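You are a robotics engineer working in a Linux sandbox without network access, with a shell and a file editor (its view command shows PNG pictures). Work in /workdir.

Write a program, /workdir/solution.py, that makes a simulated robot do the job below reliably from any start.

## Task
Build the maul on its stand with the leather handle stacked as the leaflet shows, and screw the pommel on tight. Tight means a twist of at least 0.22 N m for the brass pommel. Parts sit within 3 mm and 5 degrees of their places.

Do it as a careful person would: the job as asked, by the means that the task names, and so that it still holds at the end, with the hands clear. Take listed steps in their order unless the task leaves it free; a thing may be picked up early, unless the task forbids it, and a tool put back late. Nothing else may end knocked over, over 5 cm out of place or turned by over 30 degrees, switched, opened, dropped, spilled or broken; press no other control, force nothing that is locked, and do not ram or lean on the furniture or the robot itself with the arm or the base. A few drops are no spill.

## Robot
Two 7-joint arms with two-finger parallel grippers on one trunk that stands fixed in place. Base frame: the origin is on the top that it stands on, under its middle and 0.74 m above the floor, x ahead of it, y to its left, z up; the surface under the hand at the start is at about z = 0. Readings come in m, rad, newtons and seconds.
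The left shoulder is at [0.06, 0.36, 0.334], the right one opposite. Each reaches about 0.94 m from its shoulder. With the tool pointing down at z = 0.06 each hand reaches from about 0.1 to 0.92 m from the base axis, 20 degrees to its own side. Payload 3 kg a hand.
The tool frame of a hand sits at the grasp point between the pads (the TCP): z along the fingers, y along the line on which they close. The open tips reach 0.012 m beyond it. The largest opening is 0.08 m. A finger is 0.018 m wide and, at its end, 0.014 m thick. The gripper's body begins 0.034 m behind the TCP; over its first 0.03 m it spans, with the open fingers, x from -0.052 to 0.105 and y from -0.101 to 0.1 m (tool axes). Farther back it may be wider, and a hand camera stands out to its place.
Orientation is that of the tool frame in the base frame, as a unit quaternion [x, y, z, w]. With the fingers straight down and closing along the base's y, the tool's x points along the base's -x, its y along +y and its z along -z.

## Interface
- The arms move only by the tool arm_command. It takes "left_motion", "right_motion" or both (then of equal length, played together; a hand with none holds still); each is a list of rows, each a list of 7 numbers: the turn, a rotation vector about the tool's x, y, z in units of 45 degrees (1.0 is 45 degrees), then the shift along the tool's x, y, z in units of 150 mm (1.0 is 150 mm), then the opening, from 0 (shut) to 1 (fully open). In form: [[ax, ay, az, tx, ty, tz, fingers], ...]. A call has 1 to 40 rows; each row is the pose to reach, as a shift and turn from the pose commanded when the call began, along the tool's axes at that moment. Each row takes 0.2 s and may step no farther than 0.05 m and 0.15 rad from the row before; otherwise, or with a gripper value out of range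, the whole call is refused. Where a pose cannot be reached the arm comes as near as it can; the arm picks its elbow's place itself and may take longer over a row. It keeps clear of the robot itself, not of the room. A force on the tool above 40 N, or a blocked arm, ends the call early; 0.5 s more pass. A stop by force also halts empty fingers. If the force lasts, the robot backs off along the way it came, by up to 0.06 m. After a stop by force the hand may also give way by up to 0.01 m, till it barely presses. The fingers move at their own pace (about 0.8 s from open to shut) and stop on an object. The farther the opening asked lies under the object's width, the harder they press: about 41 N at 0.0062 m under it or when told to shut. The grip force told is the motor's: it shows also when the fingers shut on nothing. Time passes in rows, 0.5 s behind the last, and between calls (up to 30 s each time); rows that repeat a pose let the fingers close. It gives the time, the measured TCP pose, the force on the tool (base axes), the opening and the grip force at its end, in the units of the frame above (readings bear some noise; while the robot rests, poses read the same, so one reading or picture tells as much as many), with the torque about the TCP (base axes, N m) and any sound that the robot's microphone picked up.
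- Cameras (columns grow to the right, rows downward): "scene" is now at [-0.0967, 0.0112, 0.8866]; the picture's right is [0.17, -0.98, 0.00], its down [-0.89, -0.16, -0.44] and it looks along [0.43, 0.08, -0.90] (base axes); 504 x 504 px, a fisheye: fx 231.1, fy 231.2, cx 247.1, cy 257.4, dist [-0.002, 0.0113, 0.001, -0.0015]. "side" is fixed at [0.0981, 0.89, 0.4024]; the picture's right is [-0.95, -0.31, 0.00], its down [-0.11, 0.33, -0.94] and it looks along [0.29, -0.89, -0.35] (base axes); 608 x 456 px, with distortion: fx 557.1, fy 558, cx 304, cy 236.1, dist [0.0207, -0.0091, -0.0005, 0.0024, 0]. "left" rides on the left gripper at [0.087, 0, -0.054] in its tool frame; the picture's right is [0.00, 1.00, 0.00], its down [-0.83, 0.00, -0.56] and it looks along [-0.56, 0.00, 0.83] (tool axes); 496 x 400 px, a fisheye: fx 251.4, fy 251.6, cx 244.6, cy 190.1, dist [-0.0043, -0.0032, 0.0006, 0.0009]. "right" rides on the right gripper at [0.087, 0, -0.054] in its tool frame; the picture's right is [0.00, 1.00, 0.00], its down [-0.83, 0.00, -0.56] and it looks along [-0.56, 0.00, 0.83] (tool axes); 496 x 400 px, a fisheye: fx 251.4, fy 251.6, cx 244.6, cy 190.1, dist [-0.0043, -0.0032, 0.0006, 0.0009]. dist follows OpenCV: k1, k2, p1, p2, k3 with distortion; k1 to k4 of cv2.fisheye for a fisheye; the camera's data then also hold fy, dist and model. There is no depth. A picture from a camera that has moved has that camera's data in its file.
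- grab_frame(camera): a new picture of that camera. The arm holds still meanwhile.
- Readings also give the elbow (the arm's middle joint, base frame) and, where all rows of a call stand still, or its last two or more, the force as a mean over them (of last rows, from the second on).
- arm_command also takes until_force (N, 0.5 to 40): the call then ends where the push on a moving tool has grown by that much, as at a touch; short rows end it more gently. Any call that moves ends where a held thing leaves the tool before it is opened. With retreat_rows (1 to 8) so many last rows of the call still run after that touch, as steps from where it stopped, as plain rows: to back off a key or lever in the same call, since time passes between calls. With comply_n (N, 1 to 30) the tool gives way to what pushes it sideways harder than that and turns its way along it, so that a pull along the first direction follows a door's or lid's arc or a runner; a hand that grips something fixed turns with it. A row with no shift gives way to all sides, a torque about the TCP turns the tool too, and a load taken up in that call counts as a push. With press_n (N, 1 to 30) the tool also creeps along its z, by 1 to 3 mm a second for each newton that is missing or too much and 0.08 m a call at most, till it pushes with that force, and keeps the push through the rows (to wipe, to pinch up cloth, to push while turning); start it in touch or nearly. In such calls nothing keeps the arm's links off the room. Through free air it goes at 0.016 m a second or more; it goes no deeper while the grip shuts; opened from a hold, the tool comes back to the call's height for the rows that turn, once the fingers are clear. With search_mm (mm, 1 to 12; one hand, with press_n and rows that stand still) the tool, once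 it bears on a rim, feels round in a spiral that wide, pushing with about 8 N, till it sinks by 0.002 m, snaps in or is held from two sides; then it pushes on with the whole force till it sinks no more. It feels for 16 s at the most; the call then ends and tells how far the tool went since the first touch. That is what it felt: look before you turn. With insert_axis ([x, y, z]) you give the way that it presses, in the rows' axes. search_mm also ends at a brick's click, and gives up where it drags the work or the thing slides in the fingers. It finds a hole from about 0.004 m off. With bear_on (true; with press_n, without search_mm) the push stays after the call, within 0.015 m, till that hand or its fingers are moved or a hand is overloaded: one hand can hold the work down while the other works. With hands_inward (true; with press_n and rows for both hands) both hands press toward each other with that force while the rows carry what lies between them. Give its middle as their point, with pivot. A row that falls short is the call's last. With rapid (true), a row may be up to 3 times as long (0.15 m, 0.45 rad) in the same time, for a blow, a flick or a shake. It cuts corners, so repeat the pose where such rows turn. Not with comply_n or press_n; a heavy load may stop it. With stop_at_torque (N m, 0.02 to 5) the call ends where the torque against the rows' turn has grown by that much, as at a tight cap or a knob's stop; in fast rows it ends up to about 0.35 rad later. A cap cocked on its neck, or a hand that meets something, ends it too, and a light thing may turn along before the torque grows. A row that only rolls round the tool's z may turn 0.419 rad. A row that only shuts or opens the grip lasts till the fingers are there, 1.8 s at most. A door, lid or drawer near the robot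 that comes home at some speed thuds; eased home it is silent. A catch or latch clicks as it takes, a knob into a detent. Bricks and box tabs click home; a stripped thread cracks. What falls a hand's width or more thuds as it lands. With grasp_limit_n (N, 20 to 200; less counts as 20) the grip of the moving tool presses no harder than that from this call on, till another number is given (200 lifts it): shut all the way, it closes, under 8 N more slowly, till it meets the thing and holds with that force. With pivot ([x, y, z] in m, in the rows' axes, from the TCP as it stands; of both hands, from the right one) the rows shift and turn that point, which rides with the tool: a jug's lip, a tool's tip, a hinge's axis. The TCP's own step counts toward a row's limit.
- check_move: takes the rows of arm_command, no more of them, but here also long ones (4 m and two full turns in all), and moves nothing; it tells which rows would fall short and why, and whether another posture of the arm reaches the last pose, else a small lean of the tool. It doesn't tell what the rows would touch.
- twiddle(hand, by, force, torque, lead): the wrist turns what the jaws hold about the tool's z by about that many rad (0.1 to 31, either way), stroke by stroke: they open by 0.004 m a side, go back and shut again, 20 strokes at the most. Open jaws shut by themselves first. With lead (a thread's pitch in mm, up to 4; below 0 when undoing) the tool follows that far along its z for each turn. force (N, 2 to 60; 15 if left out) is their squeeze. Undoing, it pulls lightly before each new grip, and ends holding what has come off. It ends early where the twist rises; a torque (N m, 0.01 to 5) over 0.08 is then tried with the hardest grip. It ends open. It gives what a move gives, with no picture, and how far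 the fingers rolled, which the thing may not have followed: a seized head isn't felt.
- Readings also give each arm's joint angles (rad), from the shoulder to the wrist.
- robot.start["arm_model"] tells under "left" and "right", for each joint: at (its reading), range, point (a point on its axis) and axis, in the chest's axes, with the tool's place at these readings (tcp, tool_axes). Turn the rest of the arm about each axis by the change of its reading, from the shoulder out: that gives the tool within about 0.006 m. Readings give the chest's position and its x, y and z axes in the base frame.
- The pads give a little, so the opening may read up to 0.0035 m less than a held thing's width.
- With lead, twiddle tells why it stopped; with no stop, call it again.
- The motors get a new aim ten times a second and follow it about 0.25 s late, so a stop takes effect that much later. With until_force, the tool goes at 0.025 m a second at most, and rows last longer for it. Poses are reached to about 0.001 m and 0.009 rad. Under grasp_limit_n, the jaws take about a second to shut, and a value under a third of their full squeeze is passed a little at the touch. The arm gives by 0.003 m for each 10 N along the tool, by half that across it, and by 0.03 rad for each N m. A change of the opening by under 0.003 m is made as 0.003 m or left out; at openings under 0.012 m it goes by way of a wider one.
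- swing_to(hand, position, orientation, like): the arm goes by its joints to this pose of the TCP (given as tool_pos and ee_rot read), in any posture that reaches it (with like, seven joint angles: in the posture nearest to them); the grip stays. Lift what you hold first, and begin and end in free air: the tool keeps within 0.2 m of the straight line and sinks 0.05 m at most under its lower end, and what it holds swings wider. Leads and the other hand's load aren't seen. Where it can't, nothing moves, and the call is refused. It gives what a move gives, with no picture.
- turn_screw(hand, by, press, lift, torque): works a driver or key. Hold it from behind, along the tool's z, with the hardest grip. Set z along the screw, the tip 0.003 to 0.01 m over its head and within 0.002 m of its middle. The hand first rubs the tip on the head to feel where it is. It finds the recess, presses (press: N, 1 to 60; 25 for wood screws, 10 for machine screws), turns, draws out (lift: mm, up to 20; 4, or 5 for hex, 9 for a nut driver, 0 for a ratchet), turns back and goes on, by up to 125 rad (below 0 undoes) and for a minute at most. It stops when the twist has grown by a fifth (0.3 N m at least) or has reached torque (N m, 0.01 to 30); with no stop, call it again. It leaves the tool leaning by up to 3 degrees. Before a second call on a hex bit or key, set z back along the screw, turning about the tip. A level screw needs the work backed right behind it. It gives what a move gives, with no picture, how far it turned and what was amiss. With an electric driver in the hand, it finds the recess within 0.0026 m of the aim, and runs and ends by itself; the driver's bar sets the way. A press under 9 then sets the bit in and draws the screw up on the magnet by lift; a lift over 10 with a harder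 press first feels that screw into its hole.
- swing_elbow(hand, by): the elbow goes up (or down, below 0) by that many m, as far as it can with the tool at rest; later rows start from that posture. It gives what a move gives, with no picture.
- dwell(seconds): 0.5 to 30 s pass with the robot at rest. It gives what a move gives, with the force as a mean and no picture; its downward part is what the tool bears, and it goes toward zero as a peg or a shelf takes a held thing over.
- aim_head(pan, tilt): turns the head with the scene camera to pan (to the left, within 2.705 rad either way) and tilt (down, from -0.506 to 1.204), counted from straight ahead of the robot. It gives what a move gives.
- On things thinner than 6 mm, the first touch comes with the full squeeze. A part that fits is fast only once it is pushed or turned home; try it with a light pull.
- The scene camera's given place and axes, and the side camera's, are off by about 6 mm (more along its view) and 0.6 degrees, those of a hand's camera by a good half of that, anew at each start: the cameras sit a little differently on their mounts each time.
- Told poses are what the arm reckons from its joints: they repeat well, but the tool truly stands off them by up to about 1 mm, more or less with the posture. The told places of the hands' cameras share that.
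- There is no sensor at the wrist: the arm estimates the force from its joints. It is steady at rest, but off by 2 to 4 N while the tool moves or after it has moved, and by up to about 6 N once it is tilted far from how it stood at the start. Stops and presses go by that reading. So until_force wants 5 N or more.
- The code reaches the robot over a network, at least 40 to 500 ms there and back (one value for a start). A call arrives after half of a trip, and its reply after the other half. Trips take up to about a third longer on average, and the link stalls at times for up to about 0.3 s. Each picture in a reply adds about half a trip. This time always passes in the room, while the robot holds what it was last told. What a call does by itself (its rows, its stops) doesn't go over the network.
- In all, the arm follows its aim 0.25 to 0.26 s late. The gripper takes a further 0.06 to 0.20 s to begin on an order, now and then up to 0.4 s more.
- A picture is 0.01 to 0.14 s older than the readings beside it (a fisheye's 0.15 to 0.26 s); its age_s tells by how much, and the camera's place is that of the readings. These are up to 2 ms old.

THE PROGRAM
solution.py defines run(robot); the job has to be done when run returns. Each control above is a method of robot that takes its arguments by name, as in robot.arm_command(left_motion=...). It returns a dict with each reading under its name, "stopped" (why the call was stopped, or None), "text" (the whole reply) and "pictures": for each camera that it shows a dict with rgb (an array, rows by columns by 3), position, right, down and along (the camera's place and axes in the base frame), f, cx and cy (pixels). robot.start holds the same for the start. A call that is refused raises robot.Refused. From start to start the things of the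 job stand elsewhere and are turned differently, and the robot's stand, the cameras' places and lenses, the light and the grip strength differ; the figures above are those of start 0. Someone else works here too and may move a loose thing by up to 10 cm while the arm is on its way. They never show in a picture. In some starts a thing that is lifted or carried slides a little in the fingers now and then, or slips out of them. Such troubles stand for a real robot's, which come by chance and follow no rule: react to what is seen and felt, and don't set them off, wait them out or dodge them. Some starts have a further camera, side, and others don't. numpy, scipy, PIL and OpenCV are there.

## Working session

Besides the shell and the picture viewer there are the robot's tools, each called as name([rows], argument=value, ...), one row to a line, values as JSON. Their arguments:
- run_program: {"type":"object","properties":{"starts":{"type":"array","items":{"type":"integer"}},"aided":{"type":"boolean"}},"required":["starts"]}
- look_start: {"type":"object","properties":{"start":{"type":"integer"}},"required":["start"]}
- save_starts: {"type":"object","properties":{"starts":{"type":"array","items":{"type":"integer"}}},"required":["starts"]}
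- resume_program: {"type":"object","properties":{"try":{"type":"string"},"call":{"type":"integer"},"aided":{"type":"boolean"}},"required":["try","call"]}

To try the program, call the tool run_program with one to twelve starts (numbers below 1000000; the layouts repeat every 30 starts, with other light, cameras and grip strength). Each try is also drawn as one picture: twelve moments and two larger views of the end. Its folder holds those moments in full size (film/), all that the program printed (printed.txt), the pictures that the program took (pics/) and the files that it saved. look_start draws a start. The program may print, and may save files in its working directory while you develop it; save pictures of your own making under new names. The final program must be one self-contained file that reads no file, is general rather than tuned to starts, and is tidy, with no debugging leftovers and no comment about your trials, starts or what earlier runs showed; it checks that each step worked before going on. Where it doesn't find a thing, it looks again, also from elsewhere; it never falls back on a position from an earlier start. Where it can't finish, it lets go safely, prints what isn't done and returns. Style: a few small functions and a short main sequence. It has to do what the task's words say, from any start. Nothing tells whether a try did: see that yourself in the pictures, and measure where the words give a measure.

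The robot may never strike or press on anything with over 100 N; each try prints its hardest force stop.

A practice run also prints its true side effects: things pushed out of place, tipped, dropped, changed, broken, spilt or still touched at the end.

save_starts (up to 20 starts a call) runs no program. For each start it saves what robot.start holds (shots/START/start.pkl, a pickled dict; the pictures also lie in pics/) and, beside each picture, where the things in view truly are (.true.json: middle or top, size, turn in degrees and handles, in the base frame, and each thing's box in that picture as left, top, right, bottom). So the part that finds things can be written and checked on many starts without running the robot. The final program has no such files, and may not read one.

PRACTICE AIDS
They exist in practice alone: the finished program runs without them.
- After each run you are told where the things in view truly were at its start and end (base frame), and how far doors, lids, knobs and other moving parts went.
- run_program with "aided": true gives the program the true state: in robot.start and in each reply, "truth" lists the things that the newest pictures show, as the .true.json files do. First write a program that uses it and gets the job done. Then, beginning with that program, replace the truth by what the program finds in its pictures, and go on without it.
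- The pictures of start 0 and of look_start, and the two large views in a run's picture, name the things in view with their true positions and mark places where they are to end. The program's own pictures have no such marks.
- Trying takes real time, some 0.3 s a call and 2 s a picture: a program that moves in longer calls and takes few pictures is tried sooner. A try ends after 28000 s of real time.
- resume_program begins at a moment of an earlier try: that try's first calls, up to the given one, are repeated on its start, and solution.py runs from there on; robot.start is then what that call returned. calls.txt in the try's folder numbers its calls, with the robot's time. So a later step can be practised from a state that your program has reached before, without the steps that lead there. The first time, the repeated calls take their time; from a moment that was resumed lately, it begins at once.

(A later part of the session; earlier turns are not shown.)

View /workdir/runs/041_start244/film.png

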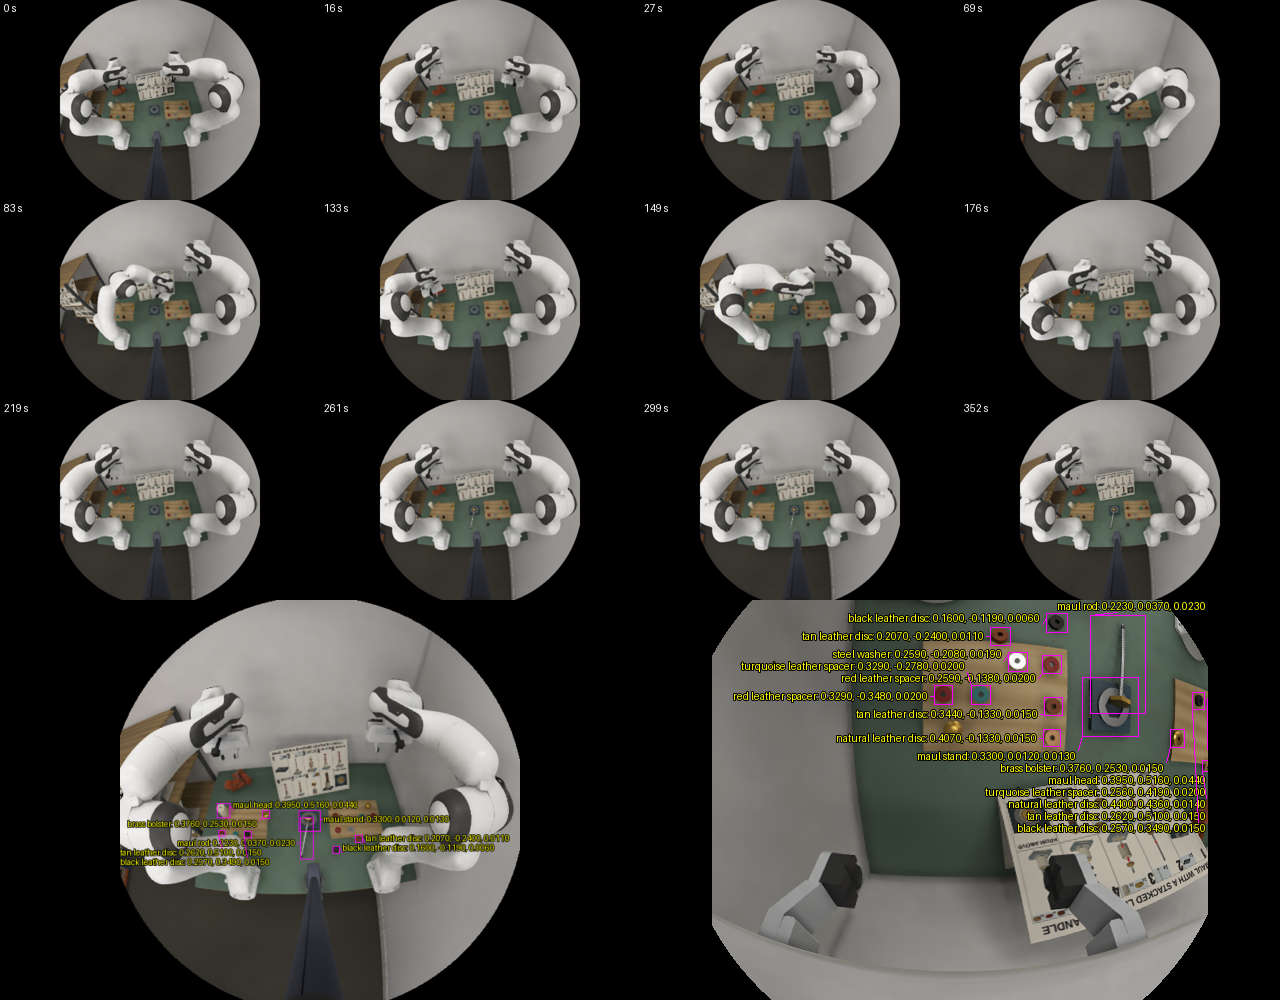

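```bash
cd /workdir && ls && wc -l src/*.py
```

```text
__pycache__
aid.py
base.py
build.py
cal.py
caltest.py
chk.py
cm.py
ctx.sh
d17.py
data.py
dev.py
devtail.py
dry.py
dry2.py
e1.py
e_tmp.py
ed.py
edg.py
feat.py
feat2.py
final_034.py
final_036.py
final_039.py
geo.py
hm.py
hol.py
hol2.py
kin.py
lg.sh
load.py
mc.py
meas.py
mont.py
mounts.pkl
pics
pm.py
probe.py
probe2.py
probe3.py
probe4.py
probe5.py
q1.py
q10.py
q2.py
q3.py
q4.py
q5.py
q6.py
q7.py
q8.py
q9.py
rb.py
rb2.py
rec.py
refus.py
refus2.py
replay.py
rodfam.py
rodwhy.py
runs
seen.py
shots
solution.py
src
src_bak_031
src_bak_035
src_bak_036
src_bak_039
st.py
st2.py
start0
stock.py
t.py
t2.py
t3.py
t4.py
t5.py
tq.py
tqs.py
v
   65 src/a_head.py
   56 src/b_view.py
  308 src/c_arm.py
   53 src/d_room.py
  104 src/e_fit.py
  228 src/f_find.py
  142 src/g_shop.py
  214 src/h_hold.py
  158 src/i_build.py
   51 src/z_main.py
 1379 total
```

```bash
cd /workdir && cat src/a_head.py src/b_view.py src/c_arm.py src/d_room.py
```

```text
"""Build the maul on its stand as the leaflet shows, and screw the pommel on tight."""
from copy import copy
from dataclasses import dataclass, field, replace
from functools import partial
from itertools import permutations, product

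import cv2
import numpy as np
from scipy.spatial.transform import Rotation

UP = np.array([0.0, 0.0, 1.0])
RANDOM = np.random.default_rng(0)


class Trouble(Exception):
    """A step did not work out."""


class Blocked(Trouble):
    """An arm cannot go this way."""


def turn(axis, angle):
    """Rotation matrices about x, y or z (0, 1, 2)."""
    c, s = np.cos(angle), np.sin(angle)
    i, j = (axis + 1) % 3, (axis + 2) % 3
    R = np.zeros(np.shape(angle) + (3, 3))
    R[..., axis, axis], R[..., i, i], R[..., j, j], R[..., j, i], R[..., i, j] = 1, c, c, s, -s
    return R


def tool(yaw, lean=0.0):
    """Fingers down, the camera looking toward yaw; lean swings the fingers back under the camera."""
    return turn(2, yaw) @ turn(1, np.pi + np.asarray(lean))


def wrap(angle, period=2 * np.pi):
    return (angle + period / 2) % period - period / 2


def norm(v):
    return np.linalg.norm(v, axis=-1)


def unit(v):
    return v / (norm(v)[..., None] + 1e-12)


def apply(R, v):
    return np.einsum('...ij,...j->...i', R, v)


def angle_between(A, B):
    return np.arccos((((A * B).sum((-1, -2)) - 1) / 2).clip(-1, 1))


def pairs(a, b):
    """All pairs of the entries of a and b, as two arrays."""
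    i, j = np.indices((len(a), len(b))).reshape(2, -1)
    return np.asarray(a)[i], np.asarray(b)[j]


def balls(a, b, count, radius):
    """A row of balls (x, y, z, radius) from a to b."""
    return np.c_[np.linspace(a, b, count), np.full(count, radius)]


# ---------------------------------------------------------------- pictures

class View:
    """A fisheye picture, with the balls (x, y, z, radius) that hide parts of the scene in it."""

    def __init__(self, picture, screens=np.zeros((0, 4))):
        self.picture, self.screens, self.p, self.mat = picture, screens, np.array(picture['position']), None
        self.R = Rotation.from_matrix(np.array([picture['right'], picture['down'], picture['along']]).T).as_matrix()
        self.fine = cv2.GaussianBlur(cv2.resize(picture['rgb'].astype(np.float32), None, fx=3, fy=3, interpolation=cv2.INTER_CUBIC), None, 1.8)

    def mounted(self, mount):
        """The same picture, its camera shifted and turned in the camera's own axes."""
        view = copy(self)
        view.p, view.R = self.p + self.R @ mount[:3], self.R @ Rotation.from_rotvec(mount[3:]).as_matrix()
        return view

    def behind(self, screens):
        view = copy(self)
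        view.screens = np.r_[self.screens, screens]
        return view

    def project(self, points):
        c, d = self.picture, (points - self.p) @ self.R
        radius = np.hypot(d[..., 0], d[..., 1]) + 1e-12
        angle = np.arctan2(radius, d[..., 2])
        scale = angle * np.polyval([*c['dist'][::-1], 1], angle.clip(0, 1.4) ** 2) / radius
        return d[..., :2] * scale[..., None] * (c['f'], c['fy']) + (c['cx'], c['cy'])

    def shows(self, points):
        """Whether points fall in the picture, clear of its dark corners, of the gripper's body and of the screens."""
        (u, v), (height, width, _) = np.moveaxis(self.project(points), -1, 0), self.picture['rgb'].shape
        seen = np.hypot(u - self.picture['cx'], v - self.picture['cy']) < 0.97 * self.picture['f']
        seen &= (abs(u - width / 2) < width / 2 - 3) & (v > 3) & (v < 0.85 * height)
        rays, ranges = unit(points - self.p), norm(points - self.p)
        for *centre, radius in self.screens:
            depth = rays @ (centre - self.p)
            seen &= (depth < 0) | (depth > ranges) | (norm(centre - self.p) ** 2 - depth ** 2 > radius ** 2)
        return seen

    def sample(self, pixels):
        """Colours at pixels."""
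        flat = (3 * pixels + 1).astype(np.float32).reshape(-1, 2)
        grid = np.zeros((len(flat) // 512 + 1, 512, 2), np.float32)
        grid.reshape(-1, 2)[:len(flat)] = flat
        found = cv2.remap(self.fine, grid, None, cv2.INTER_LINEAR, borderMode=cv2.BORDER_REPLICATE)
        return found.reshape(-1, 3)[:len(flat)].reshape(*pixels.shape[:-1], 3)

    def colours(self, points):
        return self.sample(self.project(points))


def plane(xs, ys, z):
    """A level grid of points, x along its rows."""
    return np.stack([*np.meshgrid(xs, ys, indexing='ij'), np.full((len(xs), len(ys)), z)], -1)


# ---------------------------------------------------------------- arms

UPPER, FORE, ELBOW, WRIST, HAND = 0.316, 0.384, 0.0825, 0.088, 0.207
LINKS = [(0, balls((0, -.07, 0), (0, .07, 0), 3, .062)),
         (1, balls((0, 0, .08), (0, 0, .24), 3, .065)),
         (3, np.r_[balls((0, -.055, 0), (0, .055, 0), 2, .064), balls((-ELBOW, 0, .07), (-ELBOW, 0, .17), 3, .06)]),
         (4, np.r_[balls((0, .07, -.15), (0, .075, 0), 4, .045), balls((0, 0, 0), (0, .03, 0), 2, .055)])]
GRIPPER = np.r_[balls((0, 0, -.24), (0, 0, -.125), 4, .05),
                balls((0, -.075, -.075), (0, .075, -.075), 5, .033),
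                balls((0, -.085, -.052), (0, .085, -.052), 9, .02),
                balls((-.046, -.007, -.05), (-.046, .007, -.05), 2, .008),
                [[.087, 0, -.056, .02], [.055, 0, -.07, .012], [-.032, 0, -.056, .013]]]
TRUNK = [(x, y, radius, top) for y in (-.36, .36) for x, radius, top in
         ((.06, .078, .04), (.06, .066, .11), (.06, .06, .34), (-.02, .095, .11))] + [(-.04, 0, .05, 1.0)]
# The rack's posts, its upper shelves and its contents, as boxes from the bench's far left corner.
RACK = np.array([[(-.48, .018, -1), (-.435, 1, 2)], [(-.07, .018, -1), (0, 1, 2)], [(-.48, .018, .21), (0, 1, 2)], [(-.48, .1, -1), (0, 1, 2)]])
CAMERA, SIGHT = np.array([0.087, 0, -0.054]), np.array([-0.42, 0, 0.907])
YAWS, HEADROOM = np.radians(np.arange(-180, 180, 15)), 0.06
EASY = np.array([0.0, -0.1, 0.0, 2.1, 0.0, 1.1, 0.0])


def fingers(opening):
    """The two fingers as balls in the tool frame."""
    one = np.array([[-.004, .007, .005, .007], [.004, .007, .005, .007], [0, .011, -.007, .01], [0, .016, -.022, .012]])
    one[:, 1] += opening / 2
    return np.r_[one, one * (1, -1, 1, 1)]


def placed(shape, p, R):
    """Balls given in the frame (p, R), in the base frame."""
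    centres = p[..., None, :] + shape[:, :3] @ np.swapaxes(R, -1, -2)
    return np.concatenate([centres, np.broadcast_to(shape[:, 3:], centres.shape[:-1] + (1,))], -1)


def post_gap(body, posts):
    """Least distance from balls to upright cylinders (x, y, radius, top)."""
    posts = np.reshape(posts, (-1, 4))
    side = norm(body[..., None, :2] - posts[:, :2]) - posts[:, 2]
    over = body[..., None, 2] - posts[:, 3]
    gap = np.hypot(side.clip(0), over.clip(0)) + np.maximum(side, over).clip(None, 0) - body[..., None, 3]
    return gap.min((-1, -2), initial=1.0)


def lowest(body):
    return (body[..., 2] - body[..., 3]).min(-1)


def ball_gap(a, b):
    return (norm(a[..., :, None, :3] - b[..., None, :, :3]) - a[..., :, None, 3] - b[..., None, :, 3]).min((-1, -2))


@dataclass
class Room:
    """The bench's edges (walls behind and to the right, a rack to the left) and the leaflet's foot."""
    far: float
    right: float
    left: float
    leaflet: np.ndarray
    leaflet_yaw: float

    def gap(self, body):
        x, y, z, r = np.moveaxis(body, -1, 0)
        deep, wide, _ = np.moveaxis((body[..., :3] - self.leaflet) @ turn(2, self.leaflet_yaw), -1, 0)
        sheet = np.maximum(0.43 * z - 0.9 * deep, z - 0.285)
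        sheet = np.hypot(sheet.clip(0), (abs(wide) - 0.215).clip(0))
        corner = body[..., :3] - (self.far, self.left, 0)
        rack = [norm(np.maximum(low - corner, corner - high).clip(0)) for low, high in RACK]
        return (np.minimum.reduce([self.far - x, y - self.right, sheet, *rack]) - r).min(-1)

    def holds(self, points, margin=0.015):
        """Whether points lie over the open bench."""
        spots = points[..., None, [0, 1, 2, 2]] * (1, 1, 0, 0)
        edge = np.minimum(points[..., 0] + 0.04, self.left - points[..., 1])
        return np.minimum.reduce([self.gap(spots), post_gap(spots, TRUNK), edge]) > margin

    def hides(self, eye, points):
        """Whether the leaflet stands between an eye and the points."""
        eye, points = [(v - self.leaflet) @ turn(2, self.leaflet_yaw) for v in (eye, points)]
        near, far = eye @ (-0.9, 0, 0.43), points @ (-0.9, 0, 0.43)
        crossing = eye + (points - eye) * (near / (near - far))[..., None]
        return (near * far < 0) & (abs(crossing[..., 1]) < 0.215) & (crossing[..., 2] < 0.285)

    def grid(self, z, middle=(0, 0), reach=1.0):
        """Points over the bench at a height, within reach of a middle."""
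        low, high = np.maximum(np.subtract(middle, reach), (-0.04, self.right)), np.minimum(np.add(middle, reach), (self.far, self.left))
        return plane(np.arange(low[0], high[0], CELL), np.arange(low[1], high[1], CELL), z)


class Arm:
    """One arm: its readings, its kinematics and its moves."""

    def __init__(self, shop, side):
        model = shop.readings['arm_model'][side]
        self.shop, self.side = shop, side
        self.shoulder = np.add(model['point'][0], shop.readings['chest position'])
        self.limits = np.array(model['range']).T
        self.sign = np.where(np.arange(7) % 2, 1.0, np.sign(model['axis'][0][2]))
        self.opening, self.held, self.mount = 0.08, None, np.zeros(6)
        postures = self.postures(self.shoulder * (1, 0.9, 1) + (0.37, 0, 0.09), tool(0.0, 0.3))
        self.rest = postures[np.nanargmin(norm(postures - EASY))]

    p = property(lambda self: np.array(self.read('tool_pos')))
    R = property(lambda self: Rotation.from_quat(self.read('ee_rot')).as_matrix())
    q = property(lambda self: np.array(self.read('joint angles')))
    load = property(lambda self: self.held.balls() if self.held else np.zeros((0, 4)))
    other = property(lambda self: self.shop.left if self.side == 'right' else self.shop.right)

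    def read(self, name):
        return self.shop.readings[f'{self.side}_{name}']

    def frames(self, q):
        """Place and axes of each link; the last is the tool."""
        steps = [(0, 0, 0), (0, 0, 0), (0, 0, UPPER), (ELBOW, 0, 0), (-ELBOW, 0, FORE), (0, 0, 0), (-WRIST, 0, HAND)]
        p, R, out = self.shoulder, np.eye(3), []
        for k, step in enumerate(steps):
            p, R = p + R @ np.array(step, float), R @ turn(1 if k % 2 else 2, q[..., k] * self.sign[k])
            out.append((np.broadcast_to(p, R.shape[:-1]), R))
        return out

    def body(self, q, hand=None):
        """The arm and its load as balls; the left arm is the mirror image of the right one."""
        frames = self.frames(q)
        hand = np.r_[fingers(self.read('width')), self.load] if hand is None else hand
        shapes = [(k, shape * (1, self.sign[0], 1, 1)) for k, shape in LINKS] + [(6, np.r_[GRIPPER, hand])]
        return np.concatenate([placed(shape, *frames[k]) for k, shape in shapes], -2)

    def postures(self, p, R):
        """Joint angles for each tool pose, over a sweep of the last joint; NaN where there are none."""
        u7 = np.linspace(*self.limits[:, 6], 48) * self.sign[6]
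        R6 = R[..., None, :, :] @ turn(2, -u7)
        v = apply(np.swapaxes(R6, -1, -2), (p - self.shoulder)[..., None, :]) - (-WRIST, 0, HAND)
        a, b = np.hypot(UPPER, ELBOW), np.hypot(FORE, ELBOW)
        with np.errstate(invalid='ignore'):
            u4 = np.arccos((norm(v) ** 2 - a * a - b * b) / (2 * a * b)) + np.arcsin(ELBOW / a) + np.arcsin(ELBOW / b)
            v4 = turn(1, -u4) @ np.array([ELBOW, 0, UPPER]) + (-ELBOW, 0, FORE)
            bend = np.arccos(v4[..., 2] / np.hypot(v[..., 0], v[..., 2]))
        out = []
        for wrist in (1, -1):
            u6 = wrap(wrist * bend - np.arctan2(v[..., 0], v[..., 2]) - 1.3) + 1.3
            w = apply(turn(1, u6), v)
            u5 = wrap(np.arctan2(0, v4[..., 0]) - np.arctan2(w[..., 1], w[..., 0]))
            M = R6 @ turn(1, -u6) @ turn(2, -u5) @ turn(1, -u4)
            for s in (1, -1):
                u1, u3 = np.arctan2(s * M[..., 1, 2], s * M[..., 0, 2]), np.arctan2(s * M[..., 2, 1], -s * M[..., 2, 0])
                u2 = s * np.arccos(M[..., 2, 2].clip(-1, 1))
                out.append(np.stack([u1, u2, u3, u4, u5, u6, u7 + 0 * u1], -1) * self.sign)
        q = np.concatenate(out, -2)
        q[~((self.slack(q) > 0.04) & (abs(q[..., 4]) < 2.2) & (q[..., 3] > 0.55))] = np.nan
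        return q

    def follow(self, q, p, R, steps=8):
        """The postures that a straight move from q to a pose goes through: the joints turn as little as they can."""
        path = []
        for left in range(steps, 0, -1):
            places, axes = (np.stack(part, q.ndim - 1) for part in zip(*self.frames(q)))
            spin = apply(axes, np.eye(3)[2 - np.arange(7) % 2]) * self.sign[:, None]
            slope = np.concatenate([np.cross(spin, places[..., -1:, :] - places), spin], -1)
            error = [p - places[..., -1, :], Rotation.from_matrix(R @ np.swapaxes(axes[..., -1, :, :], -1, -2)).as_rotvec()]
            q = q + apply(slope, apply(np.linalg.inv(np.swapaxes(slope, -1, -2) @ slope + 1e-6 * np.eye(6)), np.concatenate(error, -1))) / left
            path.append(q := q.clip(*self.limits))

    def slack(self, q):
        return np.minimum(q - self.limits[0], self.limits[1] - q).min(-1)

    def clearance(self, q, posts, other, hand=None):
        """Room to spare (m) from the furniture, the robot itself and the given things."""
        body = self.body(q, hand)
        return np.minimum.reduce([
            self.shop.room.gap(body[..., 3:, :]) - 0.012,
            lowest(body),
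            post_gap(body[..., 6:, :], TRUNK) - 0.039,
            ball_gap(body[..., :6, :], body[..., 11:, :]) - 0.025,
            ball_gap(body[..., 3:, :], self.other.body(other)) - 0.02,
            post_gap(body[..., 6:, :], posts) - 0.004])

    def choose(self, p, R, shifts=(), posts=None, hand=None, cost=0.0, least=-0.005, straight=False):
        """Rank tool poses by how well the arm takes them up and goes on to the shifted ones: (cost, index, posture)."""
        posts = self.shop.posts() if posts is None else posts
        q = self.follow(np.tile(self.q, (len(R), 1)), p, R)[-1, :, None] if straight else self.postures(p, R)
        index, sweep = np.nonzero(~np.isnan(q).any(-1))
        q, stops = [q[index, sweep]], np.array([(p + shift)[index] for shift in [0.0, *shifts]])
        for stop in stops[1:]:
            q.append(self.follow(q[-1], stop, R[index], 4)[-1])
        q = np.array(q)
        good = ((self.slack(q) > 0.03) & (norm(self.frames(q)[-1][0] - stops) < 0.002)).all(0)
        q, index = q[:, good], index[good]
        cost = (np.broadcast_to(cost, len(R))[index] + (q[0] - EASY) ** 2 @ (.1, .1, .25, .05, .25, .1, .06)
                + 6 * (0.3 - np.minimum(self.slack(q), q[..., 5]).min(0)).clip(0) + 0.1 * abs(q[0] - self.q).max(-1)
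                + 10 * (abs(q - q[0]).max((0, -1)) - 0.5).clip(0) + self.shop.attempt * RANDOM.random(len(R))[index])
        ranked, order = [], np.argsort(cost)
        for batch in np.array_split(order, len(order) // 150 + 1):
            if len(batch) == 0 or len(ranked) > 20 and cost[batch[0]] > sorted(c for c, _, _ in ranked)[10]:
                break
            spare = self.clearance(q[:, batch], posts, self.other.rest, hand).min(0)
            ranked += [(cost[k] + 60 * max(0.02 - s, 0) + 1000 * max(-s, 0), index[k], q[0, k]) for k, s in zip(batch, spare) if s > least]
        return sorted(ranked, key=lambda choice: choice[0])

    def passable(self, a, b, posts, margin):
        """Whether the straight swing between two postures is clear, stays near the tool's line and does not dip."""
        path = np.linspace(a, b, int(abs(a - b).max() / 0.03) + 3)
        tcp, low = self.frames(path)[-1][0], lowest(self.body(path))
        if norm(tcp - np.linspace(tcp[0], tcp[-1], len(tcp))).max() > 0.15 or low.min() < min(low[0], low[-1], HEADROOM) - 0.008:
            return False
        spare = self.clearance(path, posts, self.other.q)
        wanted = [min(spare[end], 0.004) - 0.002 + 10 * margin * norm(tcp - tcp[end]) for end in (0, -1)]
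        return (spare >= np.min(wanted, 0).clip(None, margin)).all() and tcp[:, 2].min() > min(tcp[0, 2], tcp[-1, 2]) - 0.03

    def route(self, goal, margin):
        """Postures to swing through to the goal, by two trees that grow toward each other; none if there is no way."""
        start, posts = self.q, self.shop.posts()

        def free(a, b):
            return self.passable(a, b, posts, margin)

        def shortened(way):
            ahead = next((k for k in range(len(way) - 1, 1, -1) if free(way[0], way[k])), 1)
            return way[:1] + shortened(way[ahead:]) if len(way) > 2 else way
        if free(start, goal):
            return [goal]
        aims = start + RANDOM.beta(0.7, 0.7, (600, 1)) * (goal - start)
        aims += RANDOM.random((600, 1)) ** 2 * (self.rest - aims) + RANDOM.normal(0, np.linspace(0.15, 1.2, 600)[:, None], aims.shape)
        trees, ways = ([[start]], [[goal]]), []
        for k, aim in enumerate(aims.clip(self.limits[0] + 0.05, self.limits[1] - 0.05)):
            near = min(trees[k % 2], key=lambda branch: norm(branch[-1] - aim))
            node = near[-1] + unit(aim - near[-1]) * min(norm(aim - near[-1]), RANDOM.uniform(0.3, 1.2))
            if len(ways) < 6 and lowest(self.body(node)) > HEADROOM and self.clearance(node, posts, self.other.q) > margin and free(near[-1], node):
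                trees[k % 2].append(near + [node])
                meeting = min(trees[1 - k % 2], key=lambda branch: norm(branch[-1] - node))
                if free(node, meeting[-1]):
                    ways.append(shortened(meeting + [node] + near[::-1] if k % 2 else near + [node] + meeting[::-1]))
        return min(ways, key=lambda way: (norm(np.diff(way, axis=0)) + 0.3).sum(), default=[])[1:]

    def swing_straight(self, q):
        """One swing to a posture, or two shorter ones if that is refused."""
        p, R = self.frames(q)[-1]
        try:
            self.shop.call('swing_to', hand=self.side, position=p.tolist(), like=q.tolist(),
                           orientation=Rotation.from_matrix(R).as_quat().tolist())
        except Blocked:
            if abs(q - self.q).max() < 0.35:
                raise
            self.swing_straight((self.q + q) / 2)
            self.swing_straight(q)
        if norm(self.body(self.q) - self.body(q))[3:].max() > 0.06:
            raise Blocked(f'the {self.side} arm stopped on its way')

    def swing(self, goal):
        if norm(self.body(self.q) - self.body(goal)).max() < 0.01:
            return
        way = self.route(goal, 0.016) or self.route(goal, 0.008) or self.route(goal, 0.002)
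        if not way:
            raise Blocked(f'no free way for the {self.side} arm')
        for q in way:
            self.swing_straight(q)

    def take_up(self, choices):
        """Swing to the first of the ranked choices that can be reached, and let the arm settle; gives its index."""
        self.other.swing(self.other.rest)
        for _, index, q in choices[:1] + choices[3:30:9]:
            try:
                self.swing(q)
                self.shop.call('dwell', seconds=0.5)
                return index
            except Blocked as trouble:
                print(trouble)
        raise Trouble(f'the {self.side} arm cannot get there')

    def move(self, p, R=None, step=0.025, **options):
        """Straight toward a pose nearby, as far as the arm stays off the furniture; tells whether the tool got there."""
        R = self.R if R is None else R
        gaps = self.shop.room.gap(self.body(np.r_[[self.q], self.follow(self.q, p, R)], GRIPPER)[:, 3:])
        share = np.cumprod(gaps[1:] > min(gaps[0] - 0.001, 0.005)).mean()
        shift, spin = share * self.R.T @ (p - self.p), share * Rotation.from_matrix(self.R.T @ R).as_rotvec()
        count = int(np.clip(np.ceil(max(norm(shift) / step, norm(spin) / 0.12)), 1, 39))
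        parts = [*np.arange(1, count + 1) / count, 1.0]
        rows = [np.r_[k * spin / (np.pi / 4), k * shift / 0.15, self.opening / 0.08].tolist() for k in parts]
        NOTE('guard', share, gaps) if share < 1 else None
        self.shop.call('arm_command', **{f'{self.side}_motion': rows}, **options)
        return norm(self.p - p) < 0.003 and angle_between(self.R, R) < 0.05

    def reach(self, p, R=None, **options):
        if not self.move(p, R, **options):
            raise Trouble(f'the {self.side} hand fell short')

    def grip(self, opening):
        """Open or shut the fingers; gives the opening they come to."""
        self.opening, self.held = opening, None
        self.shop.call('arm_command', **{f'{self.side}_motion': [[0.0] * 6 + [opening / 0.08]]})
        return self.read('width')

    def look(self):
        hand = placed(fingers(self.read('width') + 0.002) * (1, 1, 1, 1.2), self.p, self.R)
        picture = self.shop.robot.grab_frame(camera=self.side)['pictures'][self.side]
        view = View(picture, np.r_[hand, self.body(self.q)[:6], self.other.body(self.other.q)]).mounted(self.mount)
        bench = self.shop.room.grid(0.0)[::5, ::5]
        view.mat = mat_colour(view.colours(bench[view.behind(placed(self.load, self.p, self.R)).shows(bench)]))
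        return view

    def look_at(self, point, distance, wish=None):
        """Bring the camera to that distance from a point, near a wished yaw and lean, and take a picture."""
        yaws, leans = pairs(YAWS, (-0.15, 0.0, 0.25, 0.5, 0.75) if wish else (0.25, 0.45, 0.65))
        cost = 4 * wrap(yaws - wish[0]) ** 2 + 12 * (leans - wish[1]) ** 2 if wish else 0.0
        R = tool(yaws, leans)
        self.take_up(self.choose(point - R @ (CAMERA + distance * SIGHT), R, cost=cost))
        return self.look()


def hue(rgb):
    """Red over green and blue over green, in logs: the same in light and shade."""
    log = np.log(rgb.clip(0) + 4)
    return log[..., ::2] - log[..., 1:2]


def mat_colour(rgb):
    """The colour of the bench's green mat among the given colours."""
    rgb = rgb.reshape(-1, 3)
    greenness = -hue(rgb).max(-1) - 0.5 * hue(rgb).sum(-1)
    return np.median(rgb[greenness > np.percentile(greenness, 92) - 0.12], 0)


def trace_room(views):
    """The bench's edges and the leaflet's foot, from pictures that show the whole mat between them."""
    grid = plane(np.arange(0.0, 0.95, 0.004), np.arange(-0.95, 0.95, 0.004), 0.0)
    weights = np.array([view.shows(grid) / norm(view.p - grid) ** 4 for view in views])[..., None]
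    green = views[0].mat
    rgb = green * (weights * [view.colours(grid) / view.mat for view in views]).sum(0) / (weights.sum(0) + 1e-6)
    tint = hue(rgb) - hue(green)
    mat = cv2.morphologyEx((norm(tint) < 0.13).astype(np.uint8), cv2.MORPH_OPEN, np.ones((5, 5)))
    xs, ys = grid[mat.sum(1) > 30, 0, 0], grid[0, mat.sum(0) > 20, 1]
    if len(xs) < 100 or len(ys) < 200:
        raise Trouble('the bench is not in view')
    paper = (rgb[..., 2] > 1.3 * green[2]) & (tint[..., 0] > 0.13) & (tint[..., 1] > -0.12)
    return Room(xs.max(), ys.min(), ys.max(), *find_leaflet(grid, paper.astype(np.float32) - mat))


def find_room(robot):
    """A first idea of the room from the head's camera; the head is turned till it sees the bench."""
    view = View(robot.start['pictures']['scene'])
    for pan in (0.0, 0.3, -0.3):
        view.mat = mat_colour(view.colours(plane(np.arange(0.0, 0.7, 0.004), np.arange(-0.55, 0.55, 0.004), 0.0)))
        try:
            return trace_room([view])
        except Trouble:
            robot.aim_head(pan=pan, tilt=1.1)
            view = View(robot.grab_frame(camera='scene')['pictures']['scene'])
    raise Trouble('the bench is not in view')


def find_leaflet(grid, paper):
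    """The middle and the yaw of the straight edge where the mat gives way to paper."""
    best = (-1.0,)
    for yaw in np.radians(np.arange(-24, 25, 2)):
        spun = (grid - (0.5, 0, 0)) @ turn(2, -yaw) + (0.5, 0, 0)
        cells = ((spun - grid[0, 0]) / 0.004)[..., 1::-1].astype(np.float32)
        strip = cv2.blur(cv2.remap(paper, cells, None, cv2.INTER_LINEAR), (105, 3))
        foot = (np.roll(strip, -2, 0) - np.roll(strip, 2, 0)) * (abs(grid[..., 0] - 0.5) < 0.16) * (abs(grid[..., 1]) < 0.4)
        best = max(best, (foot.max(), yaw, *spun.reshape(-1, 3)[foot.argmax()]))
    return np.array(best[2:]), best[1]
```

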